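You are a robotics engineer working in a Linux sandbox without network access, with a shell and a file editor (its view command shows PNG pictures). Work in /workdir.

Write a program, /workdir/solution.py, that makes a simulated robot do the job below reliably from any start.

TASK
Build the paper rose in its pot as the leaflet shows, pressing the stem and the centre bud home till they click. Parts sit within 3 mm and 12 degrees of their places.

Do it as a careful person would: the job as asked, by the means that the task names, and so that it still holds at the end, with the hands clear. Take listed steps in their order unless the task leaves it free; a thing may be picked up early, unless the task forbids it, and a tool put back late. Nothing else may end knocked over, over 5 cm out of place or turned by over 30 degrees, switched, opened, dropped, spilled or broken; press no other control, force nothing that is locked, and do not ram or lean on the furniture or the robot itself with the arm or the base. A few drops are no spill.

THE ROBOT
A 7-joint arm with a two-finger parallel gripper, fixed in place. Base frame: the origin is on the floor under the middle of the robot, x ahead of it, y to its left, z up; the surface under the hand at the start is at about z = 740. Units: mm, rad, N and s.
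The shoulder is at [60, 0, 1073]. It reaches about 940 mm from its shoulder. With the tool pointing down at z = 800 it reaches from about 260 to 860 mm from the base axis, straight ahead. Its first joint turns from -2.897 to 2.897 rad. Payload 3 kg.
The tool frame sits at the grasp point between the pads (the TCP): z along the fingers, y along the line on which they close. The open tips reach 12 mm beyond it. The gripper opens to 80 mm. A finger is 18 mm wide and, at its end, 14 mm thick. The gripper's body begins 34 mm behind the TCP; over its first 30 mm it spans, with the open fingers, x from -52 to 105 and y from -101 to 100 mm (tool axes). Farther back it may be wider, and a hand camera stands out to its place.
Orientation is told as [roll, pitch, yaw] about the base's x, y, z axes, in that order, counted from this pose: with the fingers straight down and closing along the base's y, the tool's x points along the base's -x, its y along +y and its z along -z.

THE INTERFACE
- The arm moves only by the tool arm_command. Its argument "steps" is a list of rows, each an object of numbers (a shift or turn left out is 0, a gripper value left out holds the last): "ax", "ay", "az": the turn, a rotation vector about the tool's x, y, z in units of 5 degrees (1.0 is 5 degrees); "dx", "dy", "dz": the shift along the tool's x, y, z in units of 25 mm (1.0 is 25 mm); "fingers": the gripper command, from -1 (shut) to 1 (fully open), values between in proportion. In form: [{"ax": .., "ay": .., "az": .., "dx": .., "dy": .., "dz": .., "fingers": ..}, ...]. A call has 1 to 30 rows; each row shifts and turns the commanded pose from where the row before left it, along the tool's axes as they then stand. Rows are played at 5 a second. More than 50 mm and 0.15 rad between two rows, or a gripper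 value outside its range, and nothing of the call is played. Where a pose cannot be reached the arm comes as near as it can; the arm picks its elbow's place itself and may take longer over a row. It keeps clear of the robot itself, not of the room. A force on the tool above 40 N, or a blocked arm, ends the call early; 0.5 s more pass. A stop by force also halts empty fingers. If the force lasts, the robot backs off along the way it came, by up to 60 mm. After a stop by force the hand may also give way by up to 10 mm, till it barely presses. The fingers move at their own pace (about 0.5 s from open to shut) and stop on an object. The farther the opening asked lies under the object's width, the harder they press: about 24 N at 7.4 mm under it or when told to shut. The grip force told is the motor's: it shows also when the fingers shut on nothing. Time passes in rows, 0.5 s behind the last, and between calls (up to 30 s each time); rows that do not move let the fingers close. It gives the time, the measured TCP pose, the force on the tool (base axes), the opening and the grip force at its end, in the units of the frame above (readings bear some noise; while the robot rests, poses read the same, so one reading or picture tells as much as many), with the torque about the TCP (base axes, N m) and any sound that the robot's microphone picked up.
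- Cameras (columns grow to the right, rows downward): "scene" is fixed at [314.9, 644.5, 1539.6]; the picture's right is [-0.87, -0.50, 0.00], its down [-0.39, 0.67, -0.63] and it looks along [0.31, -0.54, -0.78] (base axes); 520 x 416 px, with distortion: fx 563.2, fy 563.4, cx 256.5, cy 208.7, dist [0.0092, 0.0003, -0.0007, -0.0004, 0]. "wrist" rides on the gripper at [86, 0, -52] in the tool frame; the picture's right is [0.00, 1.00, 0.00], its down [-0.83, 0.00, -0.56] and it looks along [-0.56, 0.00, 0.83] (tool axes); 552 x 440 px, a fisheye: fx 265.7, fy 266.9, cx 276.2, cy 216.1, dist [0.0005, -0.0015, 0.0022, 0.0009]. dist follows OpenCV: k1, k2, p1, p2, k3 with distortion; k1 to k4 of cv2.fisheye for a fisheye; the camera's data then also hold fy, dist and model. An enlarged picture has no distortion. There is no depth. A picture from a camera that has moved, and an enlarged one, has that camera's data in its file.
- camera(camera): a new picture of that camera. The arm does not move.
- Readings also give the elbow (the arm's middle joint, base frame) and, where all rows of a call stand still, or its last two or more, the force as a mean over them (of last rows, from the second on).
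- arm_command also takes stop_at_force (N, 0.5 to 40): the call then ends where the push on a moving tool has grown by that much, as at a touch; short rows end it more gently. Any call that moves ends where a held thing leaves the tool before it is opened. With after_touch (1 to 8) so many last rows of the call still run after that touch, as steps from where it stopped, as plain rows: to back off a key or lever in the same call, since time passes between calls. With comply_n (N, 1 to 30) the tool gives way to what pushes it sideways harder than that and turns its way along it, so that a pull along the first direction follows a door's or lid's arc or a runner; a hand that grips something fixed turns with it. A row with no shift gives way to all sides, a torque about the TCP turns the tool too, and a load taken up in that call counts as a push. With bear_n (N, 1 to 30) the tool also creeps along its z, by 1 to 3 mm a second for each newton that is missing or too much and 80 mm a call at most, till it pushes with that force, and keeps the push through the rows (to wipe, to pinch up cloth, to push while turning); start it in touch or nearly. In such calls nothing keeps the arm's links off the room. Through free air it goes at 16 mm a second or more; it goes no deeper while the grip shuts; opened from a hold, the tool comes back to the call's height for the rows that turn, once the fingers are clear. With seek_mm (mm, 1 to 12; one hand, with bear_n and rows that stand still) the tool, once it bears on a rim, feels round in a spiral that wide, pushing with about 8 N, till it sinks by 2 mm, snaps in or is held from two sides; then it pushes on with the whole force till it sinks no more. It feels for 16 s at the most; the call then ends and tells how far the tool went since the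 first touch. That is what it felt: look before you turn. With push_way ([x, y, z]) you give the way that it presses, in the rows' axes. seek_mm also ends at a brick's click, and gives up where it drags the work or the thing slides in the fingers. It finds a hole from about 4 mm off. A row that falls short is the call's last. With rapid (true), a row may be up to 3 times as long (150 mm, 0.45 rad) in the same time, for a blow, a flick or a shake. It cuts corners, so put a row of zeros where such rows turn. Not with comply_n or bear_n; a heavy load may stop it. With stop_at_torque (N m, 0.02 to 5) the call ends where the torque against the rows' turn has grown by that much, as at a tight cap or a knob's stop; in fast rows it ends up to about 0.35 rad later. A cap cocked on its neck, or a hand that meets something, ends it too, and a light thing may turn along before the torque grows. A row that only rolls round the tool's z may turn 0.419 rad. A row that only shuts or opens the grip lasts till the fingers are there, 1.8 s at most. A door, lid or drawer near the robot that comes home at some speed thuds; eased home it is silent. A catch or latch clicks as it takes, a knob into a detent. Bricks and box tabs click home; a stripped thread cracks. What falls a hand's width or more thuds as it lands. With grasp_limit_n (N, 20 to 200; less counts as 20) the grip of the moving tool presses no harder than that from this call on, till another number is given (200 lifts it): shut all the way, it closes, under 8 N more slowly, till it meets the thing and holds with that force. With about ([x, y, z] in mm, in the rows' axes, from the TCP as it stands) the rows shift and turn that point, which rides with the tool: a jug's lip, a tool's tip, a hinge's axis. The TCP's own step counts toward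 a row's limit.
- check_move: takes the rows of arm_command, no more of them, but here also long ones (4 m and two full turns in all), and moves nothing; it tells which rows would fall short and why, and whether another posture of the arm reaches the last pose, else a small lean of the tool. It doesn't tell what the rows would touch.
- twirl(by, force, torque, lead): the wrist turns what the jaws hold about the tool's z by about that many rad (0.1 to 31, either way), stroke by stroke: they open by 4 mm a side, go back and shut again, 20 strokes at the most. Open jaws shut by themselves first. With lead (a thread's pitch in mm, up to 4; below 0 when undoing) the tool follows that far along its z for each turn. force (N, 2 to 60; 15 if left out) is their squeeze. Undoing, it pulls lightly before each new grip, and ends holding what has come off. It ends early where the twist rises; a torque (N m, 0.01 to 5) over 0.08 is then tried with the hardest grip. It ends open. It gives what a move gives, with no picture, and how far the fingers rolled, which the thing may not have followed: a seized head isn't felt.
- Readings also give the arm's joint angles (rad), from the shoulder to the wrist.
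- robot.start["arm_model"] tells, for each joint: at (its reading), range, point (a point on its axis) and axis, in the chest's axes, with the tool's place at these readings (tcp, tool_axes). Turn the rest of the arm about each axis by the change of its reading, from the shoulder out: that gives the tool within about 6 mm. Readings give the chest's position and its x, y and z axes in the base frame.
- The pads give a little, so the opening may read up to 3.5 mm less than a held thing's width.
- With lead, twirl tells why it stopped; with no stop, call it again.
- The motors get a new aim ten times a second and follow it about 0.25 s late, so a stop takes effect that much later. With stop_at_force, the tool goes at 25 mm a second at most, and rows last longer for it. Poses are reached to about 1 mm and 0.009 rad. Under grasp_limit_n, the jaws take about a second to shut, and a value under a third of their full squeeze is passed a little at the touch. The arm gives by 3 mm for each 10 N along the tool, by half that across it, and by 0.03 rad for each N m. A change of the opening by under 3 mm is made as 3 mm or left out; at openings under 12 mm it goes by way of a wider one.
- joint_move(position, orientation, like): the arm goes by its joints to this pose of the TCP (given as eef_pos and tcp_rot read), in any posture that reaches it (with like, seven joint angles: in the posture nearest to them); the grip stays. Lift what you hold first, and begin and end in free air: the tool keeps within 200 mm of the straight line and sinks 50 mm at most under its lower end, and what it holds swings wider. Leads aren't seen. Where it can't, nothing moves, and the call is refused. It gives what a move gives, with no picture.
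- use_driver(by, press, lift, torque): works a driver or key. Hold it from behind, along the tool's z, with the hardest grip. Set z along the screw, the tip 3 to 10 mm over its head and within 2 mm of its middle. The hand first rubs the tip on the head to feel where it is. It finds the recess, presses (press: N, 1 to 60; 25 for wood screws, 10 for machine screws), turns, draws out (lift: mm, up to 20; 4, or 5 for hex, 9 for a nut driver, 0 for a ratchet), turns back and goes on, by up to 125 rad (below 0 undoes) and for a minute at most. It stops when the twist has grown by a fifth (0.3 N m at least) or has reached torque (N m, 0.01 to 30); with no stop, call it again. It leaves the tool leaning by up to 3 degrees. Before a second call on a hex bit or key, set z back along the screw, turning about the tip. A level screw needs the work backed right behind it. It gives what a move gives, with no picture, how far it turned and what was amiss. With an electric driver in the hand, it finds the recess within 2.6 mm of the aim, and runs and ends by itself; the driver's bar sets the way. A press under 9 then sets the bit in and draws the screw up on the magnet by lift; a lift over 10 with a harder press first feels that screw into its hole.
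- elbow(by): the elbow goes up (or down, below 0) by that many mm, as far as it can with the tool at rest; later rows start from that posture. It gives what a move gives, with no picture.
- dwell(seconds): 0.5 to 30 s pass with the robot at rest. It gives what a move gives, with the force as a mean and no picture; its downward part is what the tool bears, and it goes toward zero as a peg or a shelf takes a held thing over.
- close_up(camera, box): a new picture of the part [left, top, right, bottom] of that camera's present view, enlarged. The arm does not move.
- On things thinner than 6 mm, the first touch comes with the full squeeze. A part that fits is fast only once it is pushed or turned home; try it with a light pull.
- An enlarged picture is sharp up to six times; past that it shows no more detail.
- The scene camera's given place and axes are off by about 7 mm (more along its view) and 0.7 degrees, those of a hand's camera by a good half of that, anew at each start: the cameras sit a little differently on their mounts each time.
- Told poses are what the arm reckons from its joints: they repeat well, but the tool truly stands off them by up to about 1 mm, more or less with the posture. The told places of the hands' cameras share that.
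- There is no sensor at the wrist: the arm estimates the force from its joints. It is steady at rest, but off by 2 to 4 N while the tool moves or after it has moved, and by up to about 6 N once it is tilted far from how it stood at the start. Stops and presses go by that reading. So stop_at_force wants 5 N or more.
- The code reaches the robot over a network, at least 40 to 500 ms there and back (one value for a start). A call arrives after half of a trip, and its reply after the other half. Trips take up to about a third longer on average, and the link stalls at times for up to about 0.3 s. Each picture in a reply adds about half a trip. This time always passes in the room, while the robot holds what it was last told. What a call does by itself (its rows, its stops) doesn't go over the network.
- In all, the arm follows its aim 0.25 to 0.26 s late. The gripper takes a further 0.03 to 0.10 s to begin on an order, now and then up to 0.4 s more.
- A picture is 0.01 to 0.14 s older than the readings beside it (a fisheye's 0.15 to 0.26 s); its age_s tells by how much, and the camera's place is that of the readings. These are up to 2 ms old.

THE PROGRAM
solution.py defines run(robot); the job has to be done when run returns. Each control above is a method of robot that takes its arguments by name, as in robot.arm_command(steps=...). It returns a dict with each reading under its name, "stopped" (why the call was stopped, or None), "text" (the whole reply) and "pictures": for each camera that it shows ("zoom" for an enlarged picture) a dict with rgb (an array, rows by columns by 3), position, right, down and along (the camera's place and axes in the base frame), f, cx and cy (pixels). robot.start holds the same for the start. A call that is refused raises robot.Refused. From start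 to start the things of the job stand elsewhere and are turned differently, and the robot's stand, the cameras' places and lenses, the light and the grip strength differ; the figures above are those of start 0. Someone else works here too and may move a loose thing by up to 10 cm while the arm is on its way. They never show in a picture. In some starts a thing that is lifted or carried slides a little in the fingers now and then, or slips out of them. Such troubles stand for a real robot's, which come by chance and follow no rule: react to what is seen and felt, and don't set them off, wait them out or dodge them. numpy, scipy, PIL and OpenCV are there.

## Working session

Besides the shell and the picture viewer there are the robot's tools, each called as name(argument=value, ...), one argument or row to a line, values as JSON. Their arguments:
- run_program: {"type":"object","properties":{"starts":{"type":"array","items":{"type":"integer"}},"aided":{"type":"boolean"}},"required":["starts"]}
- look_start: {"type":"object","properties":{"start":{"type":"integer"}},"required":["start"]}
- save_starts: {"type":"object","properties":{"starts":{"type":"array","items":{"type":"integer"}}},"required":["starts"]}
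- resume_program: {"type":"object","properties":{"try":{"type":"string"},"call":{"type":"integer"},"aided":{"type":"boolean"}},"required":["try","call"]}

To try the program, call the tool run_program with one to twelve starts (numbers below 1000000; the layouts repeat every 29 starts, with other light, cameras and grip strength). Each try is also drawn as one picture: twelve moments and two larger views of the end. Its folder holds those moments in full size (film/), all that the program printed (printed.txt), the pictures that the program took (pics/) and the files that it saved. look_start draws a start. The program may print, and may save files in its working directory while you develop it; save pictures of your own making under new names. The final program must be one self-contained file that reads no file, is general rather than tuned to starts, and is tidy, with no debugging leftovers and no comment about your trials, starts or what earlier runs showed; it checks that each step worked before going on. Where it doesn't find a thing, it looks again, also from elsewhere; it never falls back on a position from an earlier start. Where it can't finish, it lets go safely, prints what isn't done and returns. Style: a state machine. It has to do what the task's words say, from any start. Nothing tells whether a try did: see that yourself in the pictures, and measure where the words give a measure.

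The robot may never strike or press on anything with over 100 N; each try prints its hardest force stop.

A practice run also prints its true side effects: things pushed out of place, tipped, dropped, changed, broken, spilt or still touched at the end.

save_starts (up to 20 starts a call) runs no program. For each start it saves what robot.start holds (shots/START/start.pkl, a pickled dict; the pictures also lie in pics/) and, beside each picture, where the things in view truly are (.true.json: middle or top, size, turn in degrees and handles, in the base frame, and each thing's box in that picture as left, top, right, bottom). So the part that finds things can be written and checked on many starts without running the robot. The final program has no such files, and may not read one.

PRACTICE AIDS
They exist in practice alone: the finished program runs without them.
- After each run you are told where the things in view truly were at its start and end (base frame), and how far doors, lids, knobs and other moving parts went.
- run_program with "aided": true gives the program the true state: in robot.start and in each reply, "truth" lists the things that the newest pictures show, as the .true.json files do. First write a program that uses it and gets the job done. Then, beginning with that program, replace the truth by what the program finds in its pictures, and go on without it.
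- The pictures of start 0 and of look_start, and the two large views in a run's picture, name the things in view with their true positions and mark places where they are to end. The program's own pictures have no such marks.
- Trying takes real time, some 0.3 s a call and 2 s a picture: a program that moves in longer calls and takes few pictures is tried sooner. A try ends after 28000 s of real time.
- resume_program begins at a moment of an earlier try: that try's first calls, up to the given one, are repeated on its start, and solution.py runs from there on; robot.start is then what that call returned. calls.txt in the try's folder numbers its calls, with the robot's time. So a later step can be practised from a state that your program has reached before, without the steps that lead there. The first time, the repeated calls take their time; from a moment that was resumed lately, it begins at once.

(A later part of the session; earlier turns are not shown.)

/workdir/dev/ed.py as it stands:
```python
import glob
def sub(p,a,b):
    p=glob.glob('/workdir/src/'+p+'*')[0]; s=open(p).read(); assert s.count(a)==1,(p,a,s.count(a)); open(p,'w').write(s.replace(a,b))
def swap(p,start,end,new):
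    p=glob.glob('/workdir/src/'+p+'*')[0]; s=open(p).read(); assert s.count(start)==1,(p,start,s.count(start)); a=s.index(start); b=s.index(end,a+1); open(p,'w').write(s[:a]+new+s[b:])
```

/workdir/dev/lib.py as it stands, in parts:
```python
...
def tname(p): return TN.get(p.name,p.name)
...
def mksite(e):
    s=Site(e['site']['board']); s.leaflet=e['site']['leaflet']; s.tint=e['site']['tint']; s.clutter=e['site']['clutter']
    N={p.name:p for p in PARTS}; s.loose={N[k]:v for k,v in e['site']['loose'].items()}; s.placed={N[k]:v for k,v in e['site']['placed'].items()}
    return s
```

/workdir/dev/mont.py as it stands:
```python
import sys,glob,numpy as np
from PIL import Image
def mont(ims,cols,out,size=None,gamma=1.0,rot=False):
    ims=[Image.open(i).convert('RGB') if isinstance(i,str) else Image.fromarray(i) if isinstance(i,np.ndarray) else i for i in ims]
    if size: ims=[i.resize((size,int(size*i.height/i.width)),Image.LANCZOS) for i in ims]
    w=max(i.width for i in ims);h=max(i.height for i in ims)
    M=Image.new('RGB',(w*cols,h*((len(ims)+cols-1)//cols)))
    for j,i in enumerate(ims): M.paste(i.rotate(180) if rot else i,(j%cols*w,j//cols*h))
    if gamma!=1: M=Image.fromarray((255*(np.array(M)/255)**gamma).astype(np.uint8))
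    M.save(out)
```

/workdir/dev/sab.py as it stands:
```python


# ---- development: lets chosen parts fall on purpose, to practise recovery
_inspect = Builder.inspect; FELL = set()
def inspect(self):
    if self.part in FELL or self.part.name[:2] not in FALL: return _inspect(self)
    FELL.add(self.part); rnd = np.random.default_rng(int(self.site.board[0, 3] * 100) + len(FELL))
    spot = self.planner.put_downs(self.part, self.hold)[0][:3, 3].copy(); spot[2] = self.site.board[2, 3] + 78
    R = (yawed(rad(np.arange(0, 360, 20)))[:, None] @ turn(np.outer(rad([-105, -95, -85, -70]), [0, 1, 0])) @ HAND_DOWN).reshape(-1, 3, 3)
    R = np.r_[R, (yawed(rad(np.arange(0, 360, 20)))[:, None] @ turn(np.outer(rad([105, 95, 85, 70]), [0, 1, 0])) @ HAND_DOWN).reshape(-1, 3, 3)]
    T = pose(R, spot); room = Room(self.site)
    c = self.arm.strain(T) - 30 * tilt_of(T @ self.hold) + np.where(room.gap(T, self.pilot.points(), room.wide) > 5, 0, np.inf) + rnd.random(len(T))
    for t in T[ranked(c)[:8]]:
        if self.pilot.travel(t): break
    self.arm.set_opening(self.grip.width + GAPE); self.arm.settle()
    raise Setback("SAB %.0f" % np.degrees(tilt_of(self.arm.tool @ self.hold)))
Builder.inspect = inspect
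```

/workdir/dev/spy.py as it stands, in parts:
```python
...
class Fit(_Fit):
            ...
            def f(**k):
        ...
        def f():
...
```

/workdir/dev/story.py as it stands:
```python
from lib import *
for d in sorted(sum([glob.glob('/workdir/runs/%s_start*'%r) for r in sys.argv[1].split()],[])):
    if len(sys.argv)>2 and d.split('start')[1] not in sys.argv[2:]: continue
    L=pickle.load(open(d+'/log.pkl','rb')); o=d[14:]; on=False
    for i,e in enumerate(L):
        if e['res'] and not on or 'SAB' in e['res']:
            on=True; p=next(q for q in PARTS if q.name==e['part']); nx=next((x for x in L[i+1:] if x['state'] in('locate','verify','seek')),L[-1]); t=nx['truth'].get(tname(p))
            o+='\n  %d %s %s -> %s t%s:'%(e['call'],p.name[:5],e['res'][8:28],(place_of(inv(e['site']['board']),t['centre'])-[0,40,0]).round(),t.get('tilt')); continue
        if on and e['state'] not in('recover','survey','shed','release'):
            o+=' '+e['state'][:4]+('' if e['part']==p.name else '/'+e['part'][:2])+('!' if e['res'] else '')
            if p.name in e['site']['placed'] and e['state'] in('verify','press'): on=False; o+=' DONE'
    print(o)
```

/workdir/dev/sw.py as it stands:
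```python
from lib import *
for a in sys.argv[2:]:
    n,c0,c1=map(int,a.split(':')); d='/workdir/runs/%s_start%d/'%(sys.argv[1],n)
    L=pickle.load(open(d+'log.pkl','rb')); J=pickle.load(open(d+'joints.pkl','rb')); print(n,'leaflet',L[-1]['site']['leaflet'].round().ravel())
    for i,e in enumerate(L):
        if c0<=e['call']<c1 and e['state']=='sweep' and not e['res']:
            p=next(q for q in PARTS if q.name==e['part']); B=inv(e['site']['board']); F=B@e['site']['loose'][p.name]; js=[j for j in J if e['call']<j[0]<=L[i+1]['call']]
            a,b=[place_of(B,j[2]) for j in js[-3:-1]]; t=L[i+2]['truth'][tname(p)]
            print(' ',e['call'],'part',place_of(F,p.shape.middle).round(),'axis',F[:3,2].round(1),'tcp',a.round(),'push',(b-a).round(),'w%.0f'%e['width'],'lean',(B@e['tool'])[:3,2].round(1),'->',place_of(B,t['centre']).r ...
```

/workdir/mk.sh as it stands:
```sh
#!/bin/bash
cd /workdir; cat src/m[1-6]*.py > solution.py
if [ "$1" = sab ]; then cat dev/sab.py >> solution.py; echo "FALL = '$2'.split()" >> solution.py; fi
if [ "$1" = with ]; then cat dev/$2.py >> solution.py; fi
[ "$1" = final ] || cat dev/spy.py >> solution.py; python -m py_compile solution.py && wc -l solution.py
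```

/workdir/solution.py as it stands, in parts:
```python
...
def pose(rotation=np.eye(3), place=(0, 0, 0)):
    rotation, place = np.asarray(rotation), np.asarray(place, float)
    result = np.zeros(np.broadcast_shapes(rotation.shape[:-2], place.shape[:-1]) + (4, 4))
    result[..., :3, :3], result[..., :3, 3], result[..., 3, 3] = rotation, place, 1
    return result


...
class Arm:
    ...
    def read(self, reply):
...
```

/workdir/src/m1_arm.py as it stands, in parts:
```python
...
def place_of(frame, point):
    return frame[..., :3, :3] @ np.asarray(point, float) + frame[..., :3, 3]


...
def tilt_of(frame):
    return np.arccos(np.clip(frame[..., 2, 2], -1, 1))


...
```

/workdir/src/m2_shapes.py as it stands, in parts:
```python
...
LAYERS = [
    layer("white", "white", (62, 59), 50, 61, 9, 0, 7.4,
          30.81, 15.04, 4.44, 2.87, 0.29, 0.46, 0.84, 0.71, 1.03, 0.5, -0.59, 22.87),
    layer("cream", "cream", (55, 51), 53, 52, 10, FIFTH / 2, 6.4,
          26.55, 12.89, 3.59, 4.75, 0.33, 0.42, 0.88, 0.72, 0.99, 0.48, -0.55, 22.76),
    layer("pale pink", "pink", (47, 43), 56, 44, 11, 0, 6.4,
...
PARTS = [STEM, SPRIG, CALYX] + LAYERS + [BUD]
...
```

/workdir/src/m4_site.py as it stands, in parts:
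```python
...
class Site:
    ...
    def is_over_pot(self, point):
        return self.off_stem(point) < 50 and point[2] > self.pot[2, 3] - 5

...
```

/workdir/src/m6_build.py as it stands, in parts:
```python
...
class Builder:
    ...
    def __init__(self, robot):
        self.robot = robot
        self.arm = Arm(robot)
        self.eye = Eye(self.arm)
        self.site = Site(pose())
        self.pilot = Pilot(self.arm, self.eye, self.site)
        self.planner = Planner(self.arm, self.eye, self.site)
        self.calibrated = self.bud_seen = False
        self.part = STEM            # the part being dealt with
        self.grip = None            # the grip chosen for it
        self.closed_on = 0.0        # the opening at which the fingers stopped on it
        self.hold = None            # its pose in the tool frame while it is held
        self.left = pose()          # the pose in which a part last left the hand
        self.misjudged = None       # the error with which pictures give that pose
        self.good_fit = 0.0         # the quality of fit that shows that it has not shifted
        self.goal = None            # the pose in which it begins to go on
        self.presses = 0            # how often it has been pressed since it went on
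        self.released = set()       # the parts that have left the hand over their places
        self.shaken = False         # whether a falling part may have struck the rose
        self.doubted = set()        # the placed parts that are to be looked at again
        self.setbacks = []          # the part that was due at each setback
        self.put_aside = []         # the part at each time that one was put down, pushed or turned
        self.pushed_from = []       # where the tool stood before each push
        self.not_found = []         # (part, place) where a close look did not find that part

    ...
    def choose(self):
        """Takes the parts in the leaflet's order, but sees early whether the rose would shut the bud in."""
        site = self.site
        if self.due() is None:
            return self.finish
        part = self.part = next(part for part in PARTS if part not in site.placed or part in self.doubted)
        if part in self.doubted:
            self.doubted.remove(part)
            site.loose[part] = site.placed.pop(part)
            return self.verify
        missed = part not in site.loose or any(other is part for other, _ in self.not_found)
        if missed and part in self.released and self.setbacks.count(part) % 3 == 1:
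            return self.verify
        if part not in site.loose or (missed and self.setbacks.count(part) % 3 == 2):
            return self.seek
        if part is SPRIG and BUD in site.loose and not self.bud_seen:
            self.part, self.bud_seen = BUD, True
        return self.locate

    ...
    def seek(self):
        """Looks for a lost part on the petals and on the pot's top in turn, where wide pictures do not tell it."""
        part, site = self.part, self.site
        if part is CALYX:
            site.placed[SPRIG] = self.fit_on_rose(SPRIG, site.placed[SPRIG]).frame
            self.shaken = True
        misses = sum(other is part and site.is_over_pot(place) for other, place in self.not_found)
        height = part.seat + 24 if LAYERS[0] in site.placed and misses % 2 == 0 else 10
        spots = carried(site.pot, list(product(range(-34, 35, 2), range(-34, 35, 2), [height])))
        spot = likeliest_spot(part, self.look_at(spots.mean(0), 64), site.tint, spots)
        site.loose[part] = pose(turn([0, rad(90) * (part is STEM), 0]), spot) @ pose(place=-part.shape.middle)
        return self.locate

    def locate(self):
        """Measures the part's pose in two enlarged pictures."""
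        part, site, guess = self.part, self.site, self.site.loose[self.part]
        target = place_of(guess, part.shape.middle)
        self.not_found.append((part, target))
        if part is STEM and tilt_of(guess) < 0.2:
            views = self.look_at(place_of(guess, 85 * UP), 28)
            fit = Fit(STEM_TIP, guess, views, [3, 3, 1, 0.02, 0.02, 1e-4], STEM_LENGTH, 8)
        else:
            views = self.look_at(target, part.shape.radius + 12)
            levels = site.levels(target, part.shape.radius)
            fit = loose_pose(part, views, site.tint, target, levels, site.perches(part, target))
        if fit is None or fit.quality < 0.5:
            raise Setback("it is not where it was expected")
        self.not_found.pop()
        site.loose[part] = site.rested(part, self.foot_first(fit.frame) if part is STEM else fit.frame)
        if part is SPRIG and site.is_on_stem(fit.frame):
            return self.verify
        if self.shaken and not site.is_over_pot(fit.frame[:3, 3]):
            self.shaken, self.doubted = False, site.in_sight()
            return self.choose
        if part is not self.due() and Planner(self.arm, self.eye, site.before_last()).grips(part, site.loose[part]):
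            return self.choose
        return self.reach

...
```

run_program(
  starts=[1,6,8,9],
  aided=true,
)

```text
start 1: the program ran to its end; ended at 3356 s after 2465 calls; force stops 0; side effects: none; picture: runs/048_start1/film.png
truly, at the start (base frame, mm): leaf sprig middle [422.0, 695.0, 764.0], turned -98.0 degrees; green calyx middle [301.0, 607.0, 759.0], turned -150.0 degrees; white petal layer middle [716.0, 387.0, 760.0], turned -120.0 degrees; cream petal layer middle [349.0, 438.0, 751.0], turned -119.0 degrees; pale pink petal layer middle [629.0, 365.0, 760.0], turned -153.0 degrees; deep pink petal layer middle [611.0, 229.0, 760.0], turned 173.0 degrees; red petal layer middle [451.0, 241.0, 751.0], turned -75.0 degrees; rose stem middle [525.0, 588.0, 798.0], turned -45.0 degrees; centre bud middle [521.0, 394.0, 764.0], turned -45.0 degrees
truly, at the end (base frame, mm): leaf sprig middle [578.0, 493.0, 814.0], turned 135.0 degrees; green calyx middle [577.0, 491.0, 839.0], turned -118.0 degrees; white petal layer middle [578.0, 493.0, 860.0], turned 97.0 degrees; cream petal layer middle [578.0, 493.0, 863.0], turned 98.0 degrees; pale pink petal layer middle [578.0, 493.0, 866.0], turned -116.0 degrees; deep pink petal layer middle [578.0, 493.0, 869.0], turned 99.0 degrees; red petal layer middle [578.0, 493.0, 872.0], turned -118.0 degrees; rose stem middle [578.0, 493.0, 824.0], turned 27.0 degrees; centre bud middle [653.0, 566.0, 748.0], turned 7.0 degrees; rose leaflet middle [744.0, 655.0, 873.0], turned -49.0 degrees; plaster-filled flower pot middle [578.0, 493.0, 774.0], turned -45.0 degrees; rose project board middle [549.0, 465.0, 754.0], turned -45.0 degrees
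cream: it has moved; cream: SAB [-5.  4.]; cream: it is not where it was expected; cream: it is not where it was expected; cream: it is not to be seen in its place; cream: it is not where it was expected; pale pink: SAB [ 1. 12.]; pale pink: it is not to be seen in its place; deep pink: SAB [-2. -7.]; deep pink: it is not to be seen in its place; red: SAB [10. -5.]; red: no viewpoint is in reach; red: the fingers did not close on it as they sho; centre bud: SAB [5. 9.]; centre bud: it can neither be gripped nor pushed; centre bud: it can neither be gripped nor pushed; centre bud: it can neither be gripped nor pushed; centre bud: it can neither be gripped nor pushed; centre bud: it can neither be gripped nor pushed; centre bud: it can neither be gripped nor pushed; centre bud: it can neither be gripped nor pushed; centre bud: it can neither be gripped nor pushed; centre bud: it can neither be gripped nor pushed; centre bud: it can neither be gripped nor pushed; centre bud: it can neither be gripped nor pushed; centre bud: it can neither be gripped nor pushed; centre bud: it can neither be gripped nor pushed; centre bud: it can neither be gripped nor pushed; centre bud: it can neither be gripped nor pushed; centre bud: it can neither be gripped nor pushed; Not done: centre bud

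start 6: the program ran to its end; ended at 2078 s after 1623 calls; force stops 0; side effects: none; picture: runs/048_start6/film.png
truly, at the start (base frame, mm): leaf sprig middle [667.0, 378.0, 764.0], turned 28.0 degrees; green calyx middle [563.0, 220.0, 759.0], turned -35.0 degrees; white petal layer middle [580.0, -200.0, 760.0], turned 100.0 degrees; cream petal layer middle [570.0, 349.0, 760.0], turned -135.0 degrees; pale pink petal layer middle [688.0, 207.0, 760.0], turned -63.0 degrees; deep pink petal layer middle [663.0, -52.0, 760.0], turned 49.0 degrees; red petal layer middle [555.0, -94.0, 760.0], turned -134.0 degrees; rose stem middle [737.0, 195.0, 798.0], turned -90.0 degrees; centre bud middle [597.0, 158.0, 757.0], turned -118.0 degrees
truly, at the end (base frame, mm): leaf sprig middle [706.0, 90.0, 814.0], turned -94.0 degrees; green calyx middle [708.0, 92.0, 839.0], turned 54.0 degrees; white petal layer middle [706.0, 90.0, 860.0], turned 54.0 degrees; cream petal layer middle [707.0, 90.0, 863.0], turned -91.0 degrees; pale pink petal layer middle [707.0, 90.0, 866.0], turned 124.0 degrees; deep pink petal layer middle [707.0, 90.0, 869.0], turned -162.0 degrees; red petal layer middle [707.0, 90.0, 872.0], turned 127.0 degrees; centre bud middle [707.0, 90.0, 880.0], turned -78.0 degrees; plaster-filled flower pot middle [707.0, 90.0, 774.0], turned -90.0 degrees; rose project board middle [667.0, 90.0, 754.0], turned -90.0 degrees; rose leaflet middle [939.0, 140.0, 873.0], turned -96.0 degrees
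cream: SAB [-6. 12.]; cream: it is not where it was expected; cream: it is not where it was expected; pale pink: SAB [3. 6.]; pale pink: it is not to be seen in its place; deep pink: SAB [-6. -1.]; deep pink: it is not where it was expected; deep pink: it is not where it was expected; red: SAB [ 1. 14.]; centre bud: SAB [  6. -12.]; The rose is built.

start 8: the program ran to its end; ended at 3153 s after 2337 calls; force stops 0; side effects: none; picture: runs/048_start8/film.png
truly, at the start (base frame, mm): leaf sprig middle [425.0, 760.0, 764.0], turned -39.0 degrees; green calyx middle [399.0, 327.0, 750.0], turned 125.0 degrees; white petal layer middle [702.0, 381.0, 760.0], turned 64.0 degrees; cream petal layer middle [332.0, 682.0, 760.0], turned 138.0 degrees; pale pink petal layer middle [569.0, 433.0, 760.0], turned -179.0 degrees; deep pink petal layer middle [525.0, 343.0, 760.0], turned -62.0 degrees; red petal layer middle [430.0, 384.0, 752.0], turned 164.0 degrees; rose stem middle [454.0, 659.0, 798.0], turned -45.0 degrees; centre bud middle [481.0, 464.0, 757.0], turned 51.0 degrees; rose project board middle [479.0, 535.0, 754.0], turned -45.0 degrees; plaster-filled flower pot middle [507.0, 564.0, 774.0], turned -45.0 degrees
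truly, at the end (base frame, mm): leaf sprig middle [506.0, 563.0, 814.0], turned -43.0 degrees; green calyx middle [506.0, 566.0, 839.0], turned 99.0 degrees; white petal layer middle [507.0, 564.0, 860.0], turned 171.0 degrees; cream petal layer middle [507.0, 564.0, 863.0], turned 29.0 degrees; pale pink petal layer middle [506.0, 564.0, 866.0], turned 26.0 degrees; deep pink petal layer middle [506.0, 564.0, 869.0], turned 171.0 degrees; red petal layer middle [507.0, 564.0, 872.0], turned -117.0 degrees; centre bud middle [507.0, 564.0, 880.0], turned 138.0 degrees; plaster-filled flower pot middle [507.0, 564.0, 774.0], turned -45.0 degrees; rose project board middle [478.0, 535.0, 754.0], turned -45.0 degrees; rose leaflet middle [726.0, 692.0, 873.0], turned -41.0 degrees
calyx: a move ended early: the held thing left t; calyx: a move ended early: the held thing left t; calyx: a move ended early: stopped in row 9: the; calyx: a move ended early: the held thing left t; cream: SAB [-8.  3.]; cream: it is not where it was expected; cream: it is not where it was expected; pale pink: SAB [ -3. -11.]; pale pink: it is not to be seen in its place; deep pink: SAB [  2. -12.]; deep pink: a move ended early: stopped in row 3:; red: SAB [-6. -1.]; red: it is not where it was expected; red: the fingers did not close on it as they sho; centre bud: SAB [6. 7.]; The rose is built.

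start 9: the program ran to its end; ended at 3707 s after 2596 calls; force stops 0; side effects: none; picture: runs/048_start9/film.png
truly, at the start (base frame, mm): leaf sprig middle [749.0, 388.0, 764.0], turned -175.0 degrees; green calyx middle [493.0, 262.0, 750.0], turned -112.0 degrees; white petal layer middle [758.0, -63.0, 760.0], turned -28.0 degrees; cream petal layer middle [550.0, 402.0, 760.0], turned 101.0 degrees; pale pink petal layer middle [683.0, -122.0, 760.0], turned 1.0 degrees; deep pink petal layer middle [591.0, 82.0, 760.0], turned -46.0 degrees; red petal layer middle [657.0, 276.0, 760.0], turned 37.0 degrees; rose stem middle [737.0, 245.0, 798.0], turned -90.0 degrees; centre bud middle [627.0, 140.0, 757.0], turned 77.0 degrees
truly, at the end (base frame, mm): leaf sprig middle [707.0, 140.0, 814.0], turned 90.0 degrees; green calyx middle [705.0, 142.0, 839.0], turned 135.0 degrees; white petal layer middle [707.0, 140.0, 860.0], turned -95.0 degrees; cream petal layer middle [707.0, 140.0, 863.0], turned 123.0 degrees; pale pink petal layer middle [708.0, 140.0, 866.0], turned -92.0 degrees; deep pink petal layer middle [707.0, 140.0, 869.0], turned -92.0 degrees; red petal layer middle [707.0, 140.0, 872.0], turned 126.0 degrees; centre bud middle [707.0, 140.0, 880.0], turned 118.0 degrees; plaster-filled flower pot middle [707.0, 140.0, 774.0], turned -90.0 degrees; rose project board middle [667.0, 140.0, 754.0], turned -90.0 degrees; rose leaflet middle [955.0, 104.0, 873.0], turned -91.0 degrees
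leaf sprig: it has shifted in the hand; calyx: it has shifted in the hand; calyx: a move ended early: the held thing left t; calyx: it is not where it was expected; calyx: it has shifted in the hand; calyx: it has shifted in the hand; calyx: a move ended early: stopped in row 11: th; calyx: it is not where it was expected; calyx: it is not to be seen in its place; calyx: it is not where it was expected; calyx: it is not to be seen in its place; calyx: it is not to be seen in its place; calyx: it is not where it was expected; white: a move ended early: stopped in row 3: the; cream: SAB [  5. -11.]; cream: it is not where it was expected; cream: it is not where it was expected; pale pink: SAB [ 9. -2.]; pale pink: it is not to be seen in its place; deep pink: SAB [ 4. -3.]; red: SAB [ 6. 10.]; red: it is not where it was expected; red: the fingers did not close on it as they sho; centre bud: SAB [10.  6.]; The rose is built.
```

```bash
cd /workdir/dev; python story.py 048 | cut -c1-210 | sed 's/ loca reac gras insp aim thre veri DONE/ OK/; s/loca reac gras insp/LRGI/g'
```

```text
048_start1
  350 cream it has moved -> [-187. -247.    2.] t0: LRGI
  397 cream SAB [-5.  4.] -> [ -7.   8. 131.] t32: loca! find cali loca! veri! seek LRGI put_ seek loca! find cali loca veri/wh OK
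  825 pale  SAB [ 1. 12.] -> [  1.  11. 134.] t5: veri! seek LRGI put_ loca veri/wh veri/cr OK
  1086 deep  SAB [-2. -7.] -> [ -4.  -7. 135.] t6: veri! seek LRGI put_ loca veri/wh veri/cr veri/pa OK
  1356 red p SAB [10. -5.] -> [  4.  -2. 135.] t61: loca! seek LRGI put_ seek loca reac swee seek loca reac gras! find cali loca veri/wh veri/cr veri/pa veri/de LRGI aim thre veri 
  1732 centr SAB [5. 9.] -> [ 28. 129.   7.] t143: loca veri/wh veri/cr veri/pa veri/de veri/re loca reac swee loca reac swee loca reac swee loca reac swee loca reac swee! loca reac swee! find cali loca reac sw
048_start6
  314 cream SAB [-6. 12.] -> [ -8.  17. 129.] t16: loca! seek LRGI put_ seek loca! find cali loca veri/wh OK
  607 pale  SAB [3. 6.] -> [  6.   9. 134.] t11: veri! seek LRGI put_ loca veri/wh veri/cr OK
  864 deep  SAB [-6. -1.] -> [ -5.  -3. 134.] t9: loca! seek LRGI put_ seek loca! find cali loca veri/wh veri/cr veri/pa OK
  1194 red p SAB [ 1. 14.] -> [ 44. 113.   3.] t61: loca veri/wh veri/cr veri/pa veri/de loca reac swee loca reac swee OK
  1462 centr SAB [  6. -12.] -> [  61. -105.    8.] t89: loca veri/wh veri/cr veri/pa veri/de veri/re LRGI aim thre veri revi pres DONE
048_start8
  257 calyx a move ended early:  -> [ 77. 101.   3.] t48: loca veri/le LRGI aim! loca veri/le LRGI aim put_ LRGI aim thre! loca veri/le loca reac swee loca reac swee
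  906 cream SAB [-8.  3.] -> [-13.   5. 131.] t20: loca! seek LRGI put_ seek loca! find cali loca veri/wh OK
  1197 pale  SAB [ -3. -11.] -> [ -2. -10. 134.] t9: veri! seek LRGI put_ loca veri/wh veri/cr OK
  1456 deep  SAB [  2. -12.] -> [  1. -11. 135.] t22: veri reac gras insp put_ loca veri/wh veri/cr veri/pa loca reac gras! OK
  1714 red p SAB [-6. -1.] -> [ -6.  -1. 134.] t9: loca! seek LRGI put_ seek loca reac swee seek loca reac gras! find cali loca veri/wh veri/cr veri/pa veri/de LRGI aim thre veri D
  2147 centr SAB [6. 7.] -> [-67. -64.   8.] t89: loca veri/wh veri/cr veri/pa veri/de veri/re LRGI aim put_ LRGI aim thre veri revi pres DONE
048_start9
  153 leaf  it has shifted in th -> [-0.  0. 65.] t0: insp aim thre veri DONE
  226 calyx it has shifted in th -> [-63. 111.   2.] t172: insp aim! loca veri/le LRGI aim put_ loca! find cali LRGI aim put_ LRGI aim thre! insp aim thre! insp aim 
  1184 white a move ended early:  -> [208.  50.  11.] t0: OK
  1301 cream SAB [  5. -11.] -> [  8. -14. 130.] t23: loca! seek LRGI put_ seek loca! find cali loca veri/wh OK
  1603 pale  SAB [ 9. -2.] -> [ 11.   0. 133.] t12: veri! seek LRGI put_ loca veri/wh veri/cr OK
  1856 deep  SAB [ 4. -3.] -> [  0.   0. 120.] t0: veri DONE
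  1992 red p SAB [ 6. 10.] -> [  1.   4. 135.] t65: loca! seek LRGI put_ seek loca reac gras! find cali loca veri/wh veri/cr veri/pa veri/de OK
  2410 centr SAB [10.  6.] -> [57. 31.  8.] t89: loca veri/wh veri/cr veri/pa veri/de veri/re LRGI aim put_ LRGI aim thre veri revi pres DONE
```

```bash
cd /workdir/dev; cat > x1.py <<'E'
from lib import *
for n in (1,6,8,9):
    L=pickle.load(open('/workdir/runs/048_start%d/log.pkl'%n,'rb'))
    for i,e in enumerate(L):
        if e['state']=='locate' and L[i-1]['state']=='seek' and e['fits']:
            p=next(q for q in PARTS if q.name==e['part']); site=mksite(e); f=e['fits'][0]; m=place_of(f['frame'],p.shape.middle)
            print(n,e['call'],p.name[:5],'q%.2f'%f['q'],(m-site.pot[:3,3]).round(),'t%.0f'%np.degrees(tilt_of(f['frame'])),'err %.0f'%norm(m-e['truth'][tname(p)]['centre']))
E
python x1.py | awk '{printf "%s | ", $0} NR%2==0 {print ""}'; python story.py 048 9 8 | grep calyx | cut -c1-900
```

```text
1 626 cream q0.70 [ 4. -1. 80.] t22 err 1 | 1 673 cream q0.15 [ -5. -44.  81.] t27 err 230 | 
1 943 pale  q0.78 [ 9.  7. 85.] t5 err 1 | 1 1203 deep  q0.84 [-6. -2. 85.] t6 err 1 | 
1 1463 red p q0.72 [ 2. -3. 84.] t61 err 1 | 1 1502 red p q0.55 [11. 10. 81.] t158 err 247 | 
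1 1542 red p q0.53 [-3. -4. 87.] t125 err 240 | 6 404 cream q0.75 [17.  9. 79.] t16 err 2 | 
6 449 cream q0.18 [23. 31. 83.] t172 err 232 | 6 724 pale  q0.79 [ 9. -5. 84.] t11 err 1 | 
6 980 deep  q0.81 [-3.  6. 85.] t9 err 1 | 6 1022 deep  q0.40 [-1.  3. 74.] t11 err 222 | 
8 999 cream q0.73 [-6. 14. 81.] t20 err 2 | 8 1038 cream q0.30 [ 1.  9. 78.] t150 err 238 | 
8 1318 pale  q0.82 [-9. -4. 84.] t9 err 2 | 8 1838 red p q0.71 [-6.  5. 84.] t4 err 2 | 
8 1877 red p q0.51 [-7. -3. 85.] t122 err 258 | 8 1912 red p q0.56 [-3. -7. 84.] t24 err 261 | 
9 693 calyx q0.85 [-3. 25. 26.] t159 err 1 | 9 743 calyx q0.35 [  8. -14.  19.] t157 err 217 | 
9 985 calyx q0.87 [-33.  -8.   8.] t180 err 2 | 9 1038 calyx q0.35 [ 0. 11. 22.] t25 err 244 | 
9 1389 cream q0.77 [-14.  -9.  80.] t23 err 1 | 9 1427 cream q0.19 [-27.  45.  83.] t155 err 187 | 
9 1721 pale  q0.82 [  1. -12.  84.] t12 err 1 | 9 2109 red p q0.62 [ 2. -2. 86.] t77 err 3 | 
9 2148 red p q0.61 [ 6. -4. 82.] t25 err 233 |   257 calyx a move ended early:  -> [ 77. 101.   3.] t48: loca veri/le loca reac gras insp aim! loca veri/le loca reac gras insp aim put_ loca reac gras insp aim thre! loca veri/le loca reac swee loca reac swee loca reac swee loca reac swee loca reac gras insp put_! loca reac gras insp aim put_ loca reac gras insp aim thre veri reac gras insp aim thre veri DONE
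  226 calyx it has shifted in th -> [-63. 111.   2.] t172: insp aim! loca veri/le loca reac gras insp aim put_ loca! find cali loca reac gras insp aim put_ loca reac gras insp aim thre! insp aim thre! insp aim thre! loca! veri! seek loca reac gras insp put_ seek loca! find cali loca veri/le loca reac gras insp aim thre veri! veri! seek loca reac gras insp put_ seek loca! find cali loca veri/le loca reac gras insp aim thre veri DONE
```

```bash
cd /workdir/dev; cat > x1.py <<'E'
from ed import *
sub('m6','''        missed = part not in site.loose or any(other is part for other, _ in self.not_found)
''','''        missed = part not in site.loose or self.lost
''')
sub('m6','''        self.not_found.append((part, target))
''','''        self.not_found.append((part, target))
        self.lost = True
''')
sub('m6','''        self.not_found.pop()
''','''        self.not_found.pop()
        self.lost = False
''')
sub('m6','''        misses = sum(other is part and site.is_over_pot(place) for other, place in self.not_found)
        height = part.seat + 24 if LAYERS[0] in site.placed and misses % 2 == 0 else 10
''','''        self.sought.append(part)
        height = part.seat + 24 if LAYERS[0] in site.placed and self.sought.count(part) % 2 else 10
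''')
sub('m6','''        self.pushed_from = [] ''','''        self.sought = []            # the part at each search over the pot
        self.lost = False           # whether the last close look did not find its part
        self.pushed_from = [] ''')
E
python x1.py; python sw.py 048 1:1732:3000 | cut -c1-220 | head
```

```text
1 leaflet [-210.  185.  206.  158.]
  1820 part [ 28. 170.   7.] axis [-0.  -0.6 -0.8] tcp [ 58. 160.  25.] push [-20.  -1.  -0.] w0 lean [-0.1  0.5 -0.9] -> [ 25. 168.   6.]
  1850 part [ 25. 169.   6.] axis [ 0.1 -0.7 -0.7] tcp [ 84. 170.  48.] push [-20.   0.   0.] w80 lean [ 0.4  0.4 -0.9] -> [-13. 142.  -1.]
  1877 part [-13. 143.  -1.] axis [ 0.9 -0.4 -0. ] tcp [-86. 130.  18.] push [16. 10.  2.] w80 lean [-0.   0.2 -1. ] -> [ -6. 142.  -1.]
  1904 part [ -7. 144.  -1.] axis [ 0.9 -0.4  0. ] tcp [ -2. 158.  48.] push [16.  9.  2.] w80 lean [ 0.5  0.5 -0.7] -> [  1. 144.  -1.]
```

```bash
cd /workdir; cat dev/sab2.py; ./mk.sh with sab2; cp -r src dev/src_048
```

```text
# ---- harness: wrong turns and forced sweeps
_aim, _reach, DONE = Builder.aim, Builder.reach, set()
def aim(self):
    r = _aim(self)
    if self.part in LAYERS and r == self.thread:
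        g = self.goal @ pose(yawed(rad([20, -25, 33, -17, 27][(LAYERS.index(self.part) + int(self.site.pot[1, 3])) % 5])))
        if np.isfinite(self.arm.strain((g @ inv(self.hold))[None])[0]): self.goal = g
    return r
def reach(self):
    if self.part not in DONE and self.part in (LAYERS[0],):
        DONE.add(self.part); return self.sweep
    return _reach(self)
Builder.aim, Builder.reach = aim, reach
2248 solution.py
```

run_program(
  starts=[11,12],
  aided=true,
)

```text
start 11: the program ran to its end; ended at 1775 s after 1221 calls; force stops 0; side effects: none; picture: runs/049_start11/film.png
truly, at the start (base frame, mm): leaf sprig middle [593.0, 198.0, 764.0], turned -46.0 degrees; green calyx middle [591.0, -52.0, 759.0], turned -173.0 degrees; white petal layer middle [714.0, -151.0, 760.0], turned -170.0 degrees; cream petal layer middle [579.0, 301.0, 757.0], turned -79.0 degrees; pale pink petal layer middle [825.0, -8.0, 760.0], turned 81.0 degrees; deep pink petal layer middle [525.0, -39.0, 751.0], turned 109.0 degrees; red petal layer middle [820.0, 190.0, 760.0], turned 27.0 degrees; rose stem middle [787.0, 195.0, 798.0], turned -90.0 degrees; centre bud middle [691.0, 42.0, 757.0], turned 5.0 degrees
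truly, at the end (base frame, mm): leaf sprig middle [757.0, 90.0, 814.0], turned 90.0 degrees; green calyx middle [758.0, 91.0, 839.0], turned 45.0 degrees; white petal layer middle [757.0, 89.0, 860.0], turned -168.0 degrees; cream petal layer middle [757.0, 89.0, 863.0], turned 121.0 degrees; pale pink petal layer middle [757.0, 90.0, 866.0], turned -89.0 degrees; deep pink petal layer middle [757.0, 89.0, 869.0], turned 125.0 degrees; red petal layer middle [757.0, 90.0, 872.0], turned -156.0 degrees; centre bud middle [757.0, 90.0, 880.0], turned -149.0 degrees; plaster-filled flower pot middle [757.0, 90.0, 774.0], turned -90.0 degrees; rose project board middle [717.0, 90.0, 754.0], turned -90.0 degrees; rose leaflet middle [997.0, 86.0, 873.0], turned -91.0 degrees
leaf sprig: it has moved; red: a move ended early: stopped in row 4: the h; red: it is not where it was expected; red: no grip is in reach; red: it is not where it was expected; The rose is built.

start 12: the program ran to its end; ended at 1492 s after 1214 calls; force stops 0; side effects: none; picture: runs/049_start12/film.png
truly, at the start (base frame, mm): leaf sprig middle [863.0, 351.0, 764.0], turned 38.0 degrees; green calyx middle [759.0, 52.0, 759.0], turned -68.0 degrees; white petal layer middle [629.0, -86.0, 757.0], turned -125.0 degrees; cream petal layer middle [701.0, 404.0, 760.0], turned -32.0 degrees; pale pink petal layer middle [652.0, 114.0, 760.0], turned 159.0 degrees; deep pink petal layer middle [591.0, 30.0, 751.0], turned 91.0 degrees; red petal layer middle [825.0, -116.0, 760.0], turned -170.0 degrees; rose stem middle [837.0, 245.0, 798.0], turned -90.0 degrees; centre bud middle [703.0, 157.0, 757.0], turned 116.0 degrees
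truly, at the end (base frame, mm): leaf sprig middle [807.0, 140.0, 814.0], turned 90.0 degrees; white petal layer middle [807.0, 140.0, 860.0], turned 52.0 degrees; cream petal layer middle [807.0, 140.0, 863.0], turned -167.0 degrees; pale pink petal layer middle [806.0, 140.0, 866.0], turned -18.0 degrees; deep pink petal layer middle [807.0, 140.0, 869.0], turned 52.0 degrees; red petal layer middle [806.0, 141.0, 872.0], turned -163.0 degrees; centre bud middle [807.0, 140.0, 880.0], turned -135.0 degrees; plaster-filled flower pot middle [807.0, 140.0, 774.0], turned -90.0 degrees; rose project board middle [767.0, 140.0, 754.0], turned -90.0 degrees; rose leaflet middle [1043.0, 133.0, 873.0], turned -85.0 degrees
The rose is built.
```

```bash
cd /workdir; ./mk.sh final; awk 'length>120 {print FILENAME": "FNR": "length}' src/*.py; python - <<'E'
import ast,re,collections
s=open('/workdir/solution.py').read(); t=ast.parse(s)
names=collections.Counter(re.findall(r'[A-Za-z_]\w*',s))
for n in ast.walk(t):
    if isinstance(n,(ast.FunctionDef,ast.ClassDef)) and names[n.name]<2: print('unused def',n.name)
    if isinstance(n,ast.Name) and isinstance(n.ctx,ast.Store) and names[n.id]<2: print('unused name',n.id)
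    if isinstance(n,ast.Attribute) and isinstance(n.ctx,ast.Store) and names[n.attr]<2: print('unused attr',n.attr)
    if isinstance(n,ast.FunctionDef):
        st={x.id for x in ast.walk(n) if isinstance(x,ast.Name) and isinstance(x.ctx,ast.Store)}|{a.arg for a in n.args.args}
        ld={x.id for x in ast.walk(n) if isinstance(x,ast.Name) and isinstance(x.ctx,ast.Load)}
        if st-ld-{'_','self'}: print('unused local',n.name,st-ld-{'_','self'})
E
grep -n -i "open(\|truth\|pickle\|debug\|trial\|start [0-9]" solution.py; sed -n '/^class Builder/,/def run(self)/p' solution.py
```

```text
2176 solution.py
class Builder:
    """Each state is a method that does one step, checks it and returns the next state."""

    def __init__(self, robot):
        self.robot = robot
        self.arm = Arm(robot)
        self.eye = Eye(self.arm)
        self.site = Site(pose())
        self.pilot = Pilot(self.arm, self.eye, self.site)
        self.planner = Planner(self.arm, self.eye, self.site)
        self.calibrated = self.bud_seen = False
        self.part = STEM            # the part being dealt with
        self.grip = None            # the grip chosen for it
        self.closed_on = 0.0        # the opening at which the fingers stopped on it
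        self.hold = None            # its pose in the tool frame while it is held
        self.left = pose()          # the pose in which a part last left the hand
        self.misjudged = None       # the error with which pictures give that pose
        self.good_fit = 0.0         # the quality of fit that shows that it has not shifted
        self.goal = None            # the pose in which it begins to go on
        self.presses = 0            # how often it has been pressed since it went on
        self.released = set()       # the parts that have left the hand over their places
        self.shaken = False         # whether a falling part may have struck the rose
        self.doubted = set()        # the placed parts that are to be looked at again
        self.setbacks = []          # the part that was due at each setback
        self.put_aside = []         # the part at each time that one was put down, pushed or turned
        self.sought = []            # the part at each search over the pot
        self.lost = False           # whether the last close look did not find its part
        self.pushed_from = []       # where the tool stood before each push
        self.not_found = []         # (part, place) where a close look did not find that part

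    def run(self):
```

```bash
cd /workdir && cat mk.sh && grep -n "self.left\b" src/m6_build.py && sed -n '/^class Builder/,/def run/p' src/m6_build.py | head -80
```

```text
#!/bin/bash
cd /workdir; cat src/m[1-6]*.py > solution.py
if [ "$1" = sab ]; then cat dev/sab.py >> solution.py; echo "FALL = '$2'.split()" >> solution.py; fi
if [ "$1" = with ]; then cat dev/$2.py >> solution.py; fi
[ "$1" = final ] || cat dev/spy.py >> solution.py; python -m py_compile solution.py && wc -l solution.py
27:        self.left = pose()          # the pose in which a part last left the hand
198:        return min(ends, key=lambda end: norm((end - self.left)[:2, 3]) + 2 * end[2, 3])
257:            self.left = self.arm.tool @ self.hold
323:        return self.left
class Builder:
    """Each state is a method that does one step, checks it and returns the next state."""

    def __init__(self, robot):
        self.robot = robot
        self.arm = Arm(robot)
        self.eye = Eye(self.arm)
        self.site = Site(pose())
        self.pilot = Pilot(self.arm, self.eye, self.site)
        self.planner = Planner(self.arm, self.eye, self.site)
        self.calibrated = self.bud_seen = False
        self.part = STEM            # the part being dealt with
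        self.grip = None            # the grip chosen for it
        self.closed_on = 0.0        # the opening at which the fingers stopped on it
        self.hold = None            # its pose in the tool frame while it is held
        self.left = pose()          # the pose in which a part last left the hand
        self.misjudged = None       # the error with which pictures give that pose
        self.good_fit = 0.0         # the quality of fit that shows that it has not shifted
        self.goal = None            # the pose in which it begins to go on
        self.presses = 0            # how often it has been pressed since it went on
        self.released = set()       # the parts that have left the hand over their places
        self.shaken = False         # whether a falling part may have struck the rose
        self.doubted = set()        # the placed parts that are to be looked at again
        self.setbacks = []          # the part that was due at each setback
        self.put_aside = []         # the part at each time that one was put down, pushed or turned
        self.sought = []            # the part at each search over the pot
        self.lost = False           # whether the last close look did not find its part
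        self.pushed_from = []       # where the tool stood before each push
        self.not_found = []         # (part, place) where a close look did not find that part

    def run(self):
```

```bash
cd /workdir && python - <<'E'
p='src/m6_build.py'
s=open(p).read()
a="        self.left = pose()          # the pose in which a part last left the hand\n"
s=s.replace(a,'')
b="        self.presses = 0            # how often it has been pressed since it went on\n"
s=s.replace(b,b+a)
open(p,'w').write(s)
E
./mk.sh final && sed -n '/^class Builder/,/def run/p' solution.py | sed -n 10,24p && tail -30 solution.py && md5sum solution.py && cp -r src dev/src_final1
```

```text
2176 solution.py
        self.planner = Planner(self.arm, self.eye, self.site)
        self.calibrated = self.bud_seen = False
        self.part = STEM            # the part being dealt with
        self.grip = None            # the grip chosen for it
        self.closed_on = 0.0        # the opening at which the fingers stopped on it
        self.hold = None            # its pose in the tool frame while it is held
        self.misjudged = None       # the error with which pictures give that pose
        self.good_fit = 0.0         # the quality of fit that shows that it has not shifted
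        self.goal = None            # the pose in which it begins to go on
        self.presses = 0            # how often it has been pressed since it went on
        self.left = pose()          # the pose in which a part last left the hand
        self.released = set()       # the parts that have left the hand over their places
        self.shaken = False         # whether a falling part may have struck the rose
        self.doubted = set()        # the placed parts that are to be looked at again
        self.setbacks = []          # the part that was due at each setback
    def shed(self):
        """Opens the hand low over a free spot, in case a part that has slipped still hangs between the fingers."""
        tools = self.planner.put_downs(self.part, self.hold)[:10]
        self.set_hold(None)
        for tool in tools:
            if self.pilot.travel(shifted(tool, 35 * UP)):
                break
        self.let_go(WIDE_GAPE)
        return self.survey

    def give_up(self):
        """Sets down what the hand holds: on a free spot, or failing that straight below."""
        try:
            self.recover()
            if self.hold is not None:
                self.put_down()
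        except (Setback, self.robot.Refused):
            if self.hold is not None:
                self.arm.feel(shifted(self.arm.aim, (TABLE_TOP - self.arm.aim[2, 3]) * UP), 6, 5)
                self.let_go()
        return self.finish

    def finish(self):
        """Leaves the open hand well clear of the rose."""
        self.arm.move(shifted(self.arm.aim, 50 * UP))
        self.arm.set_opening(80)


def run(robot):
    Builder(robot).run()
fdf139a6b400462d736de057f9913834  solution.py
```

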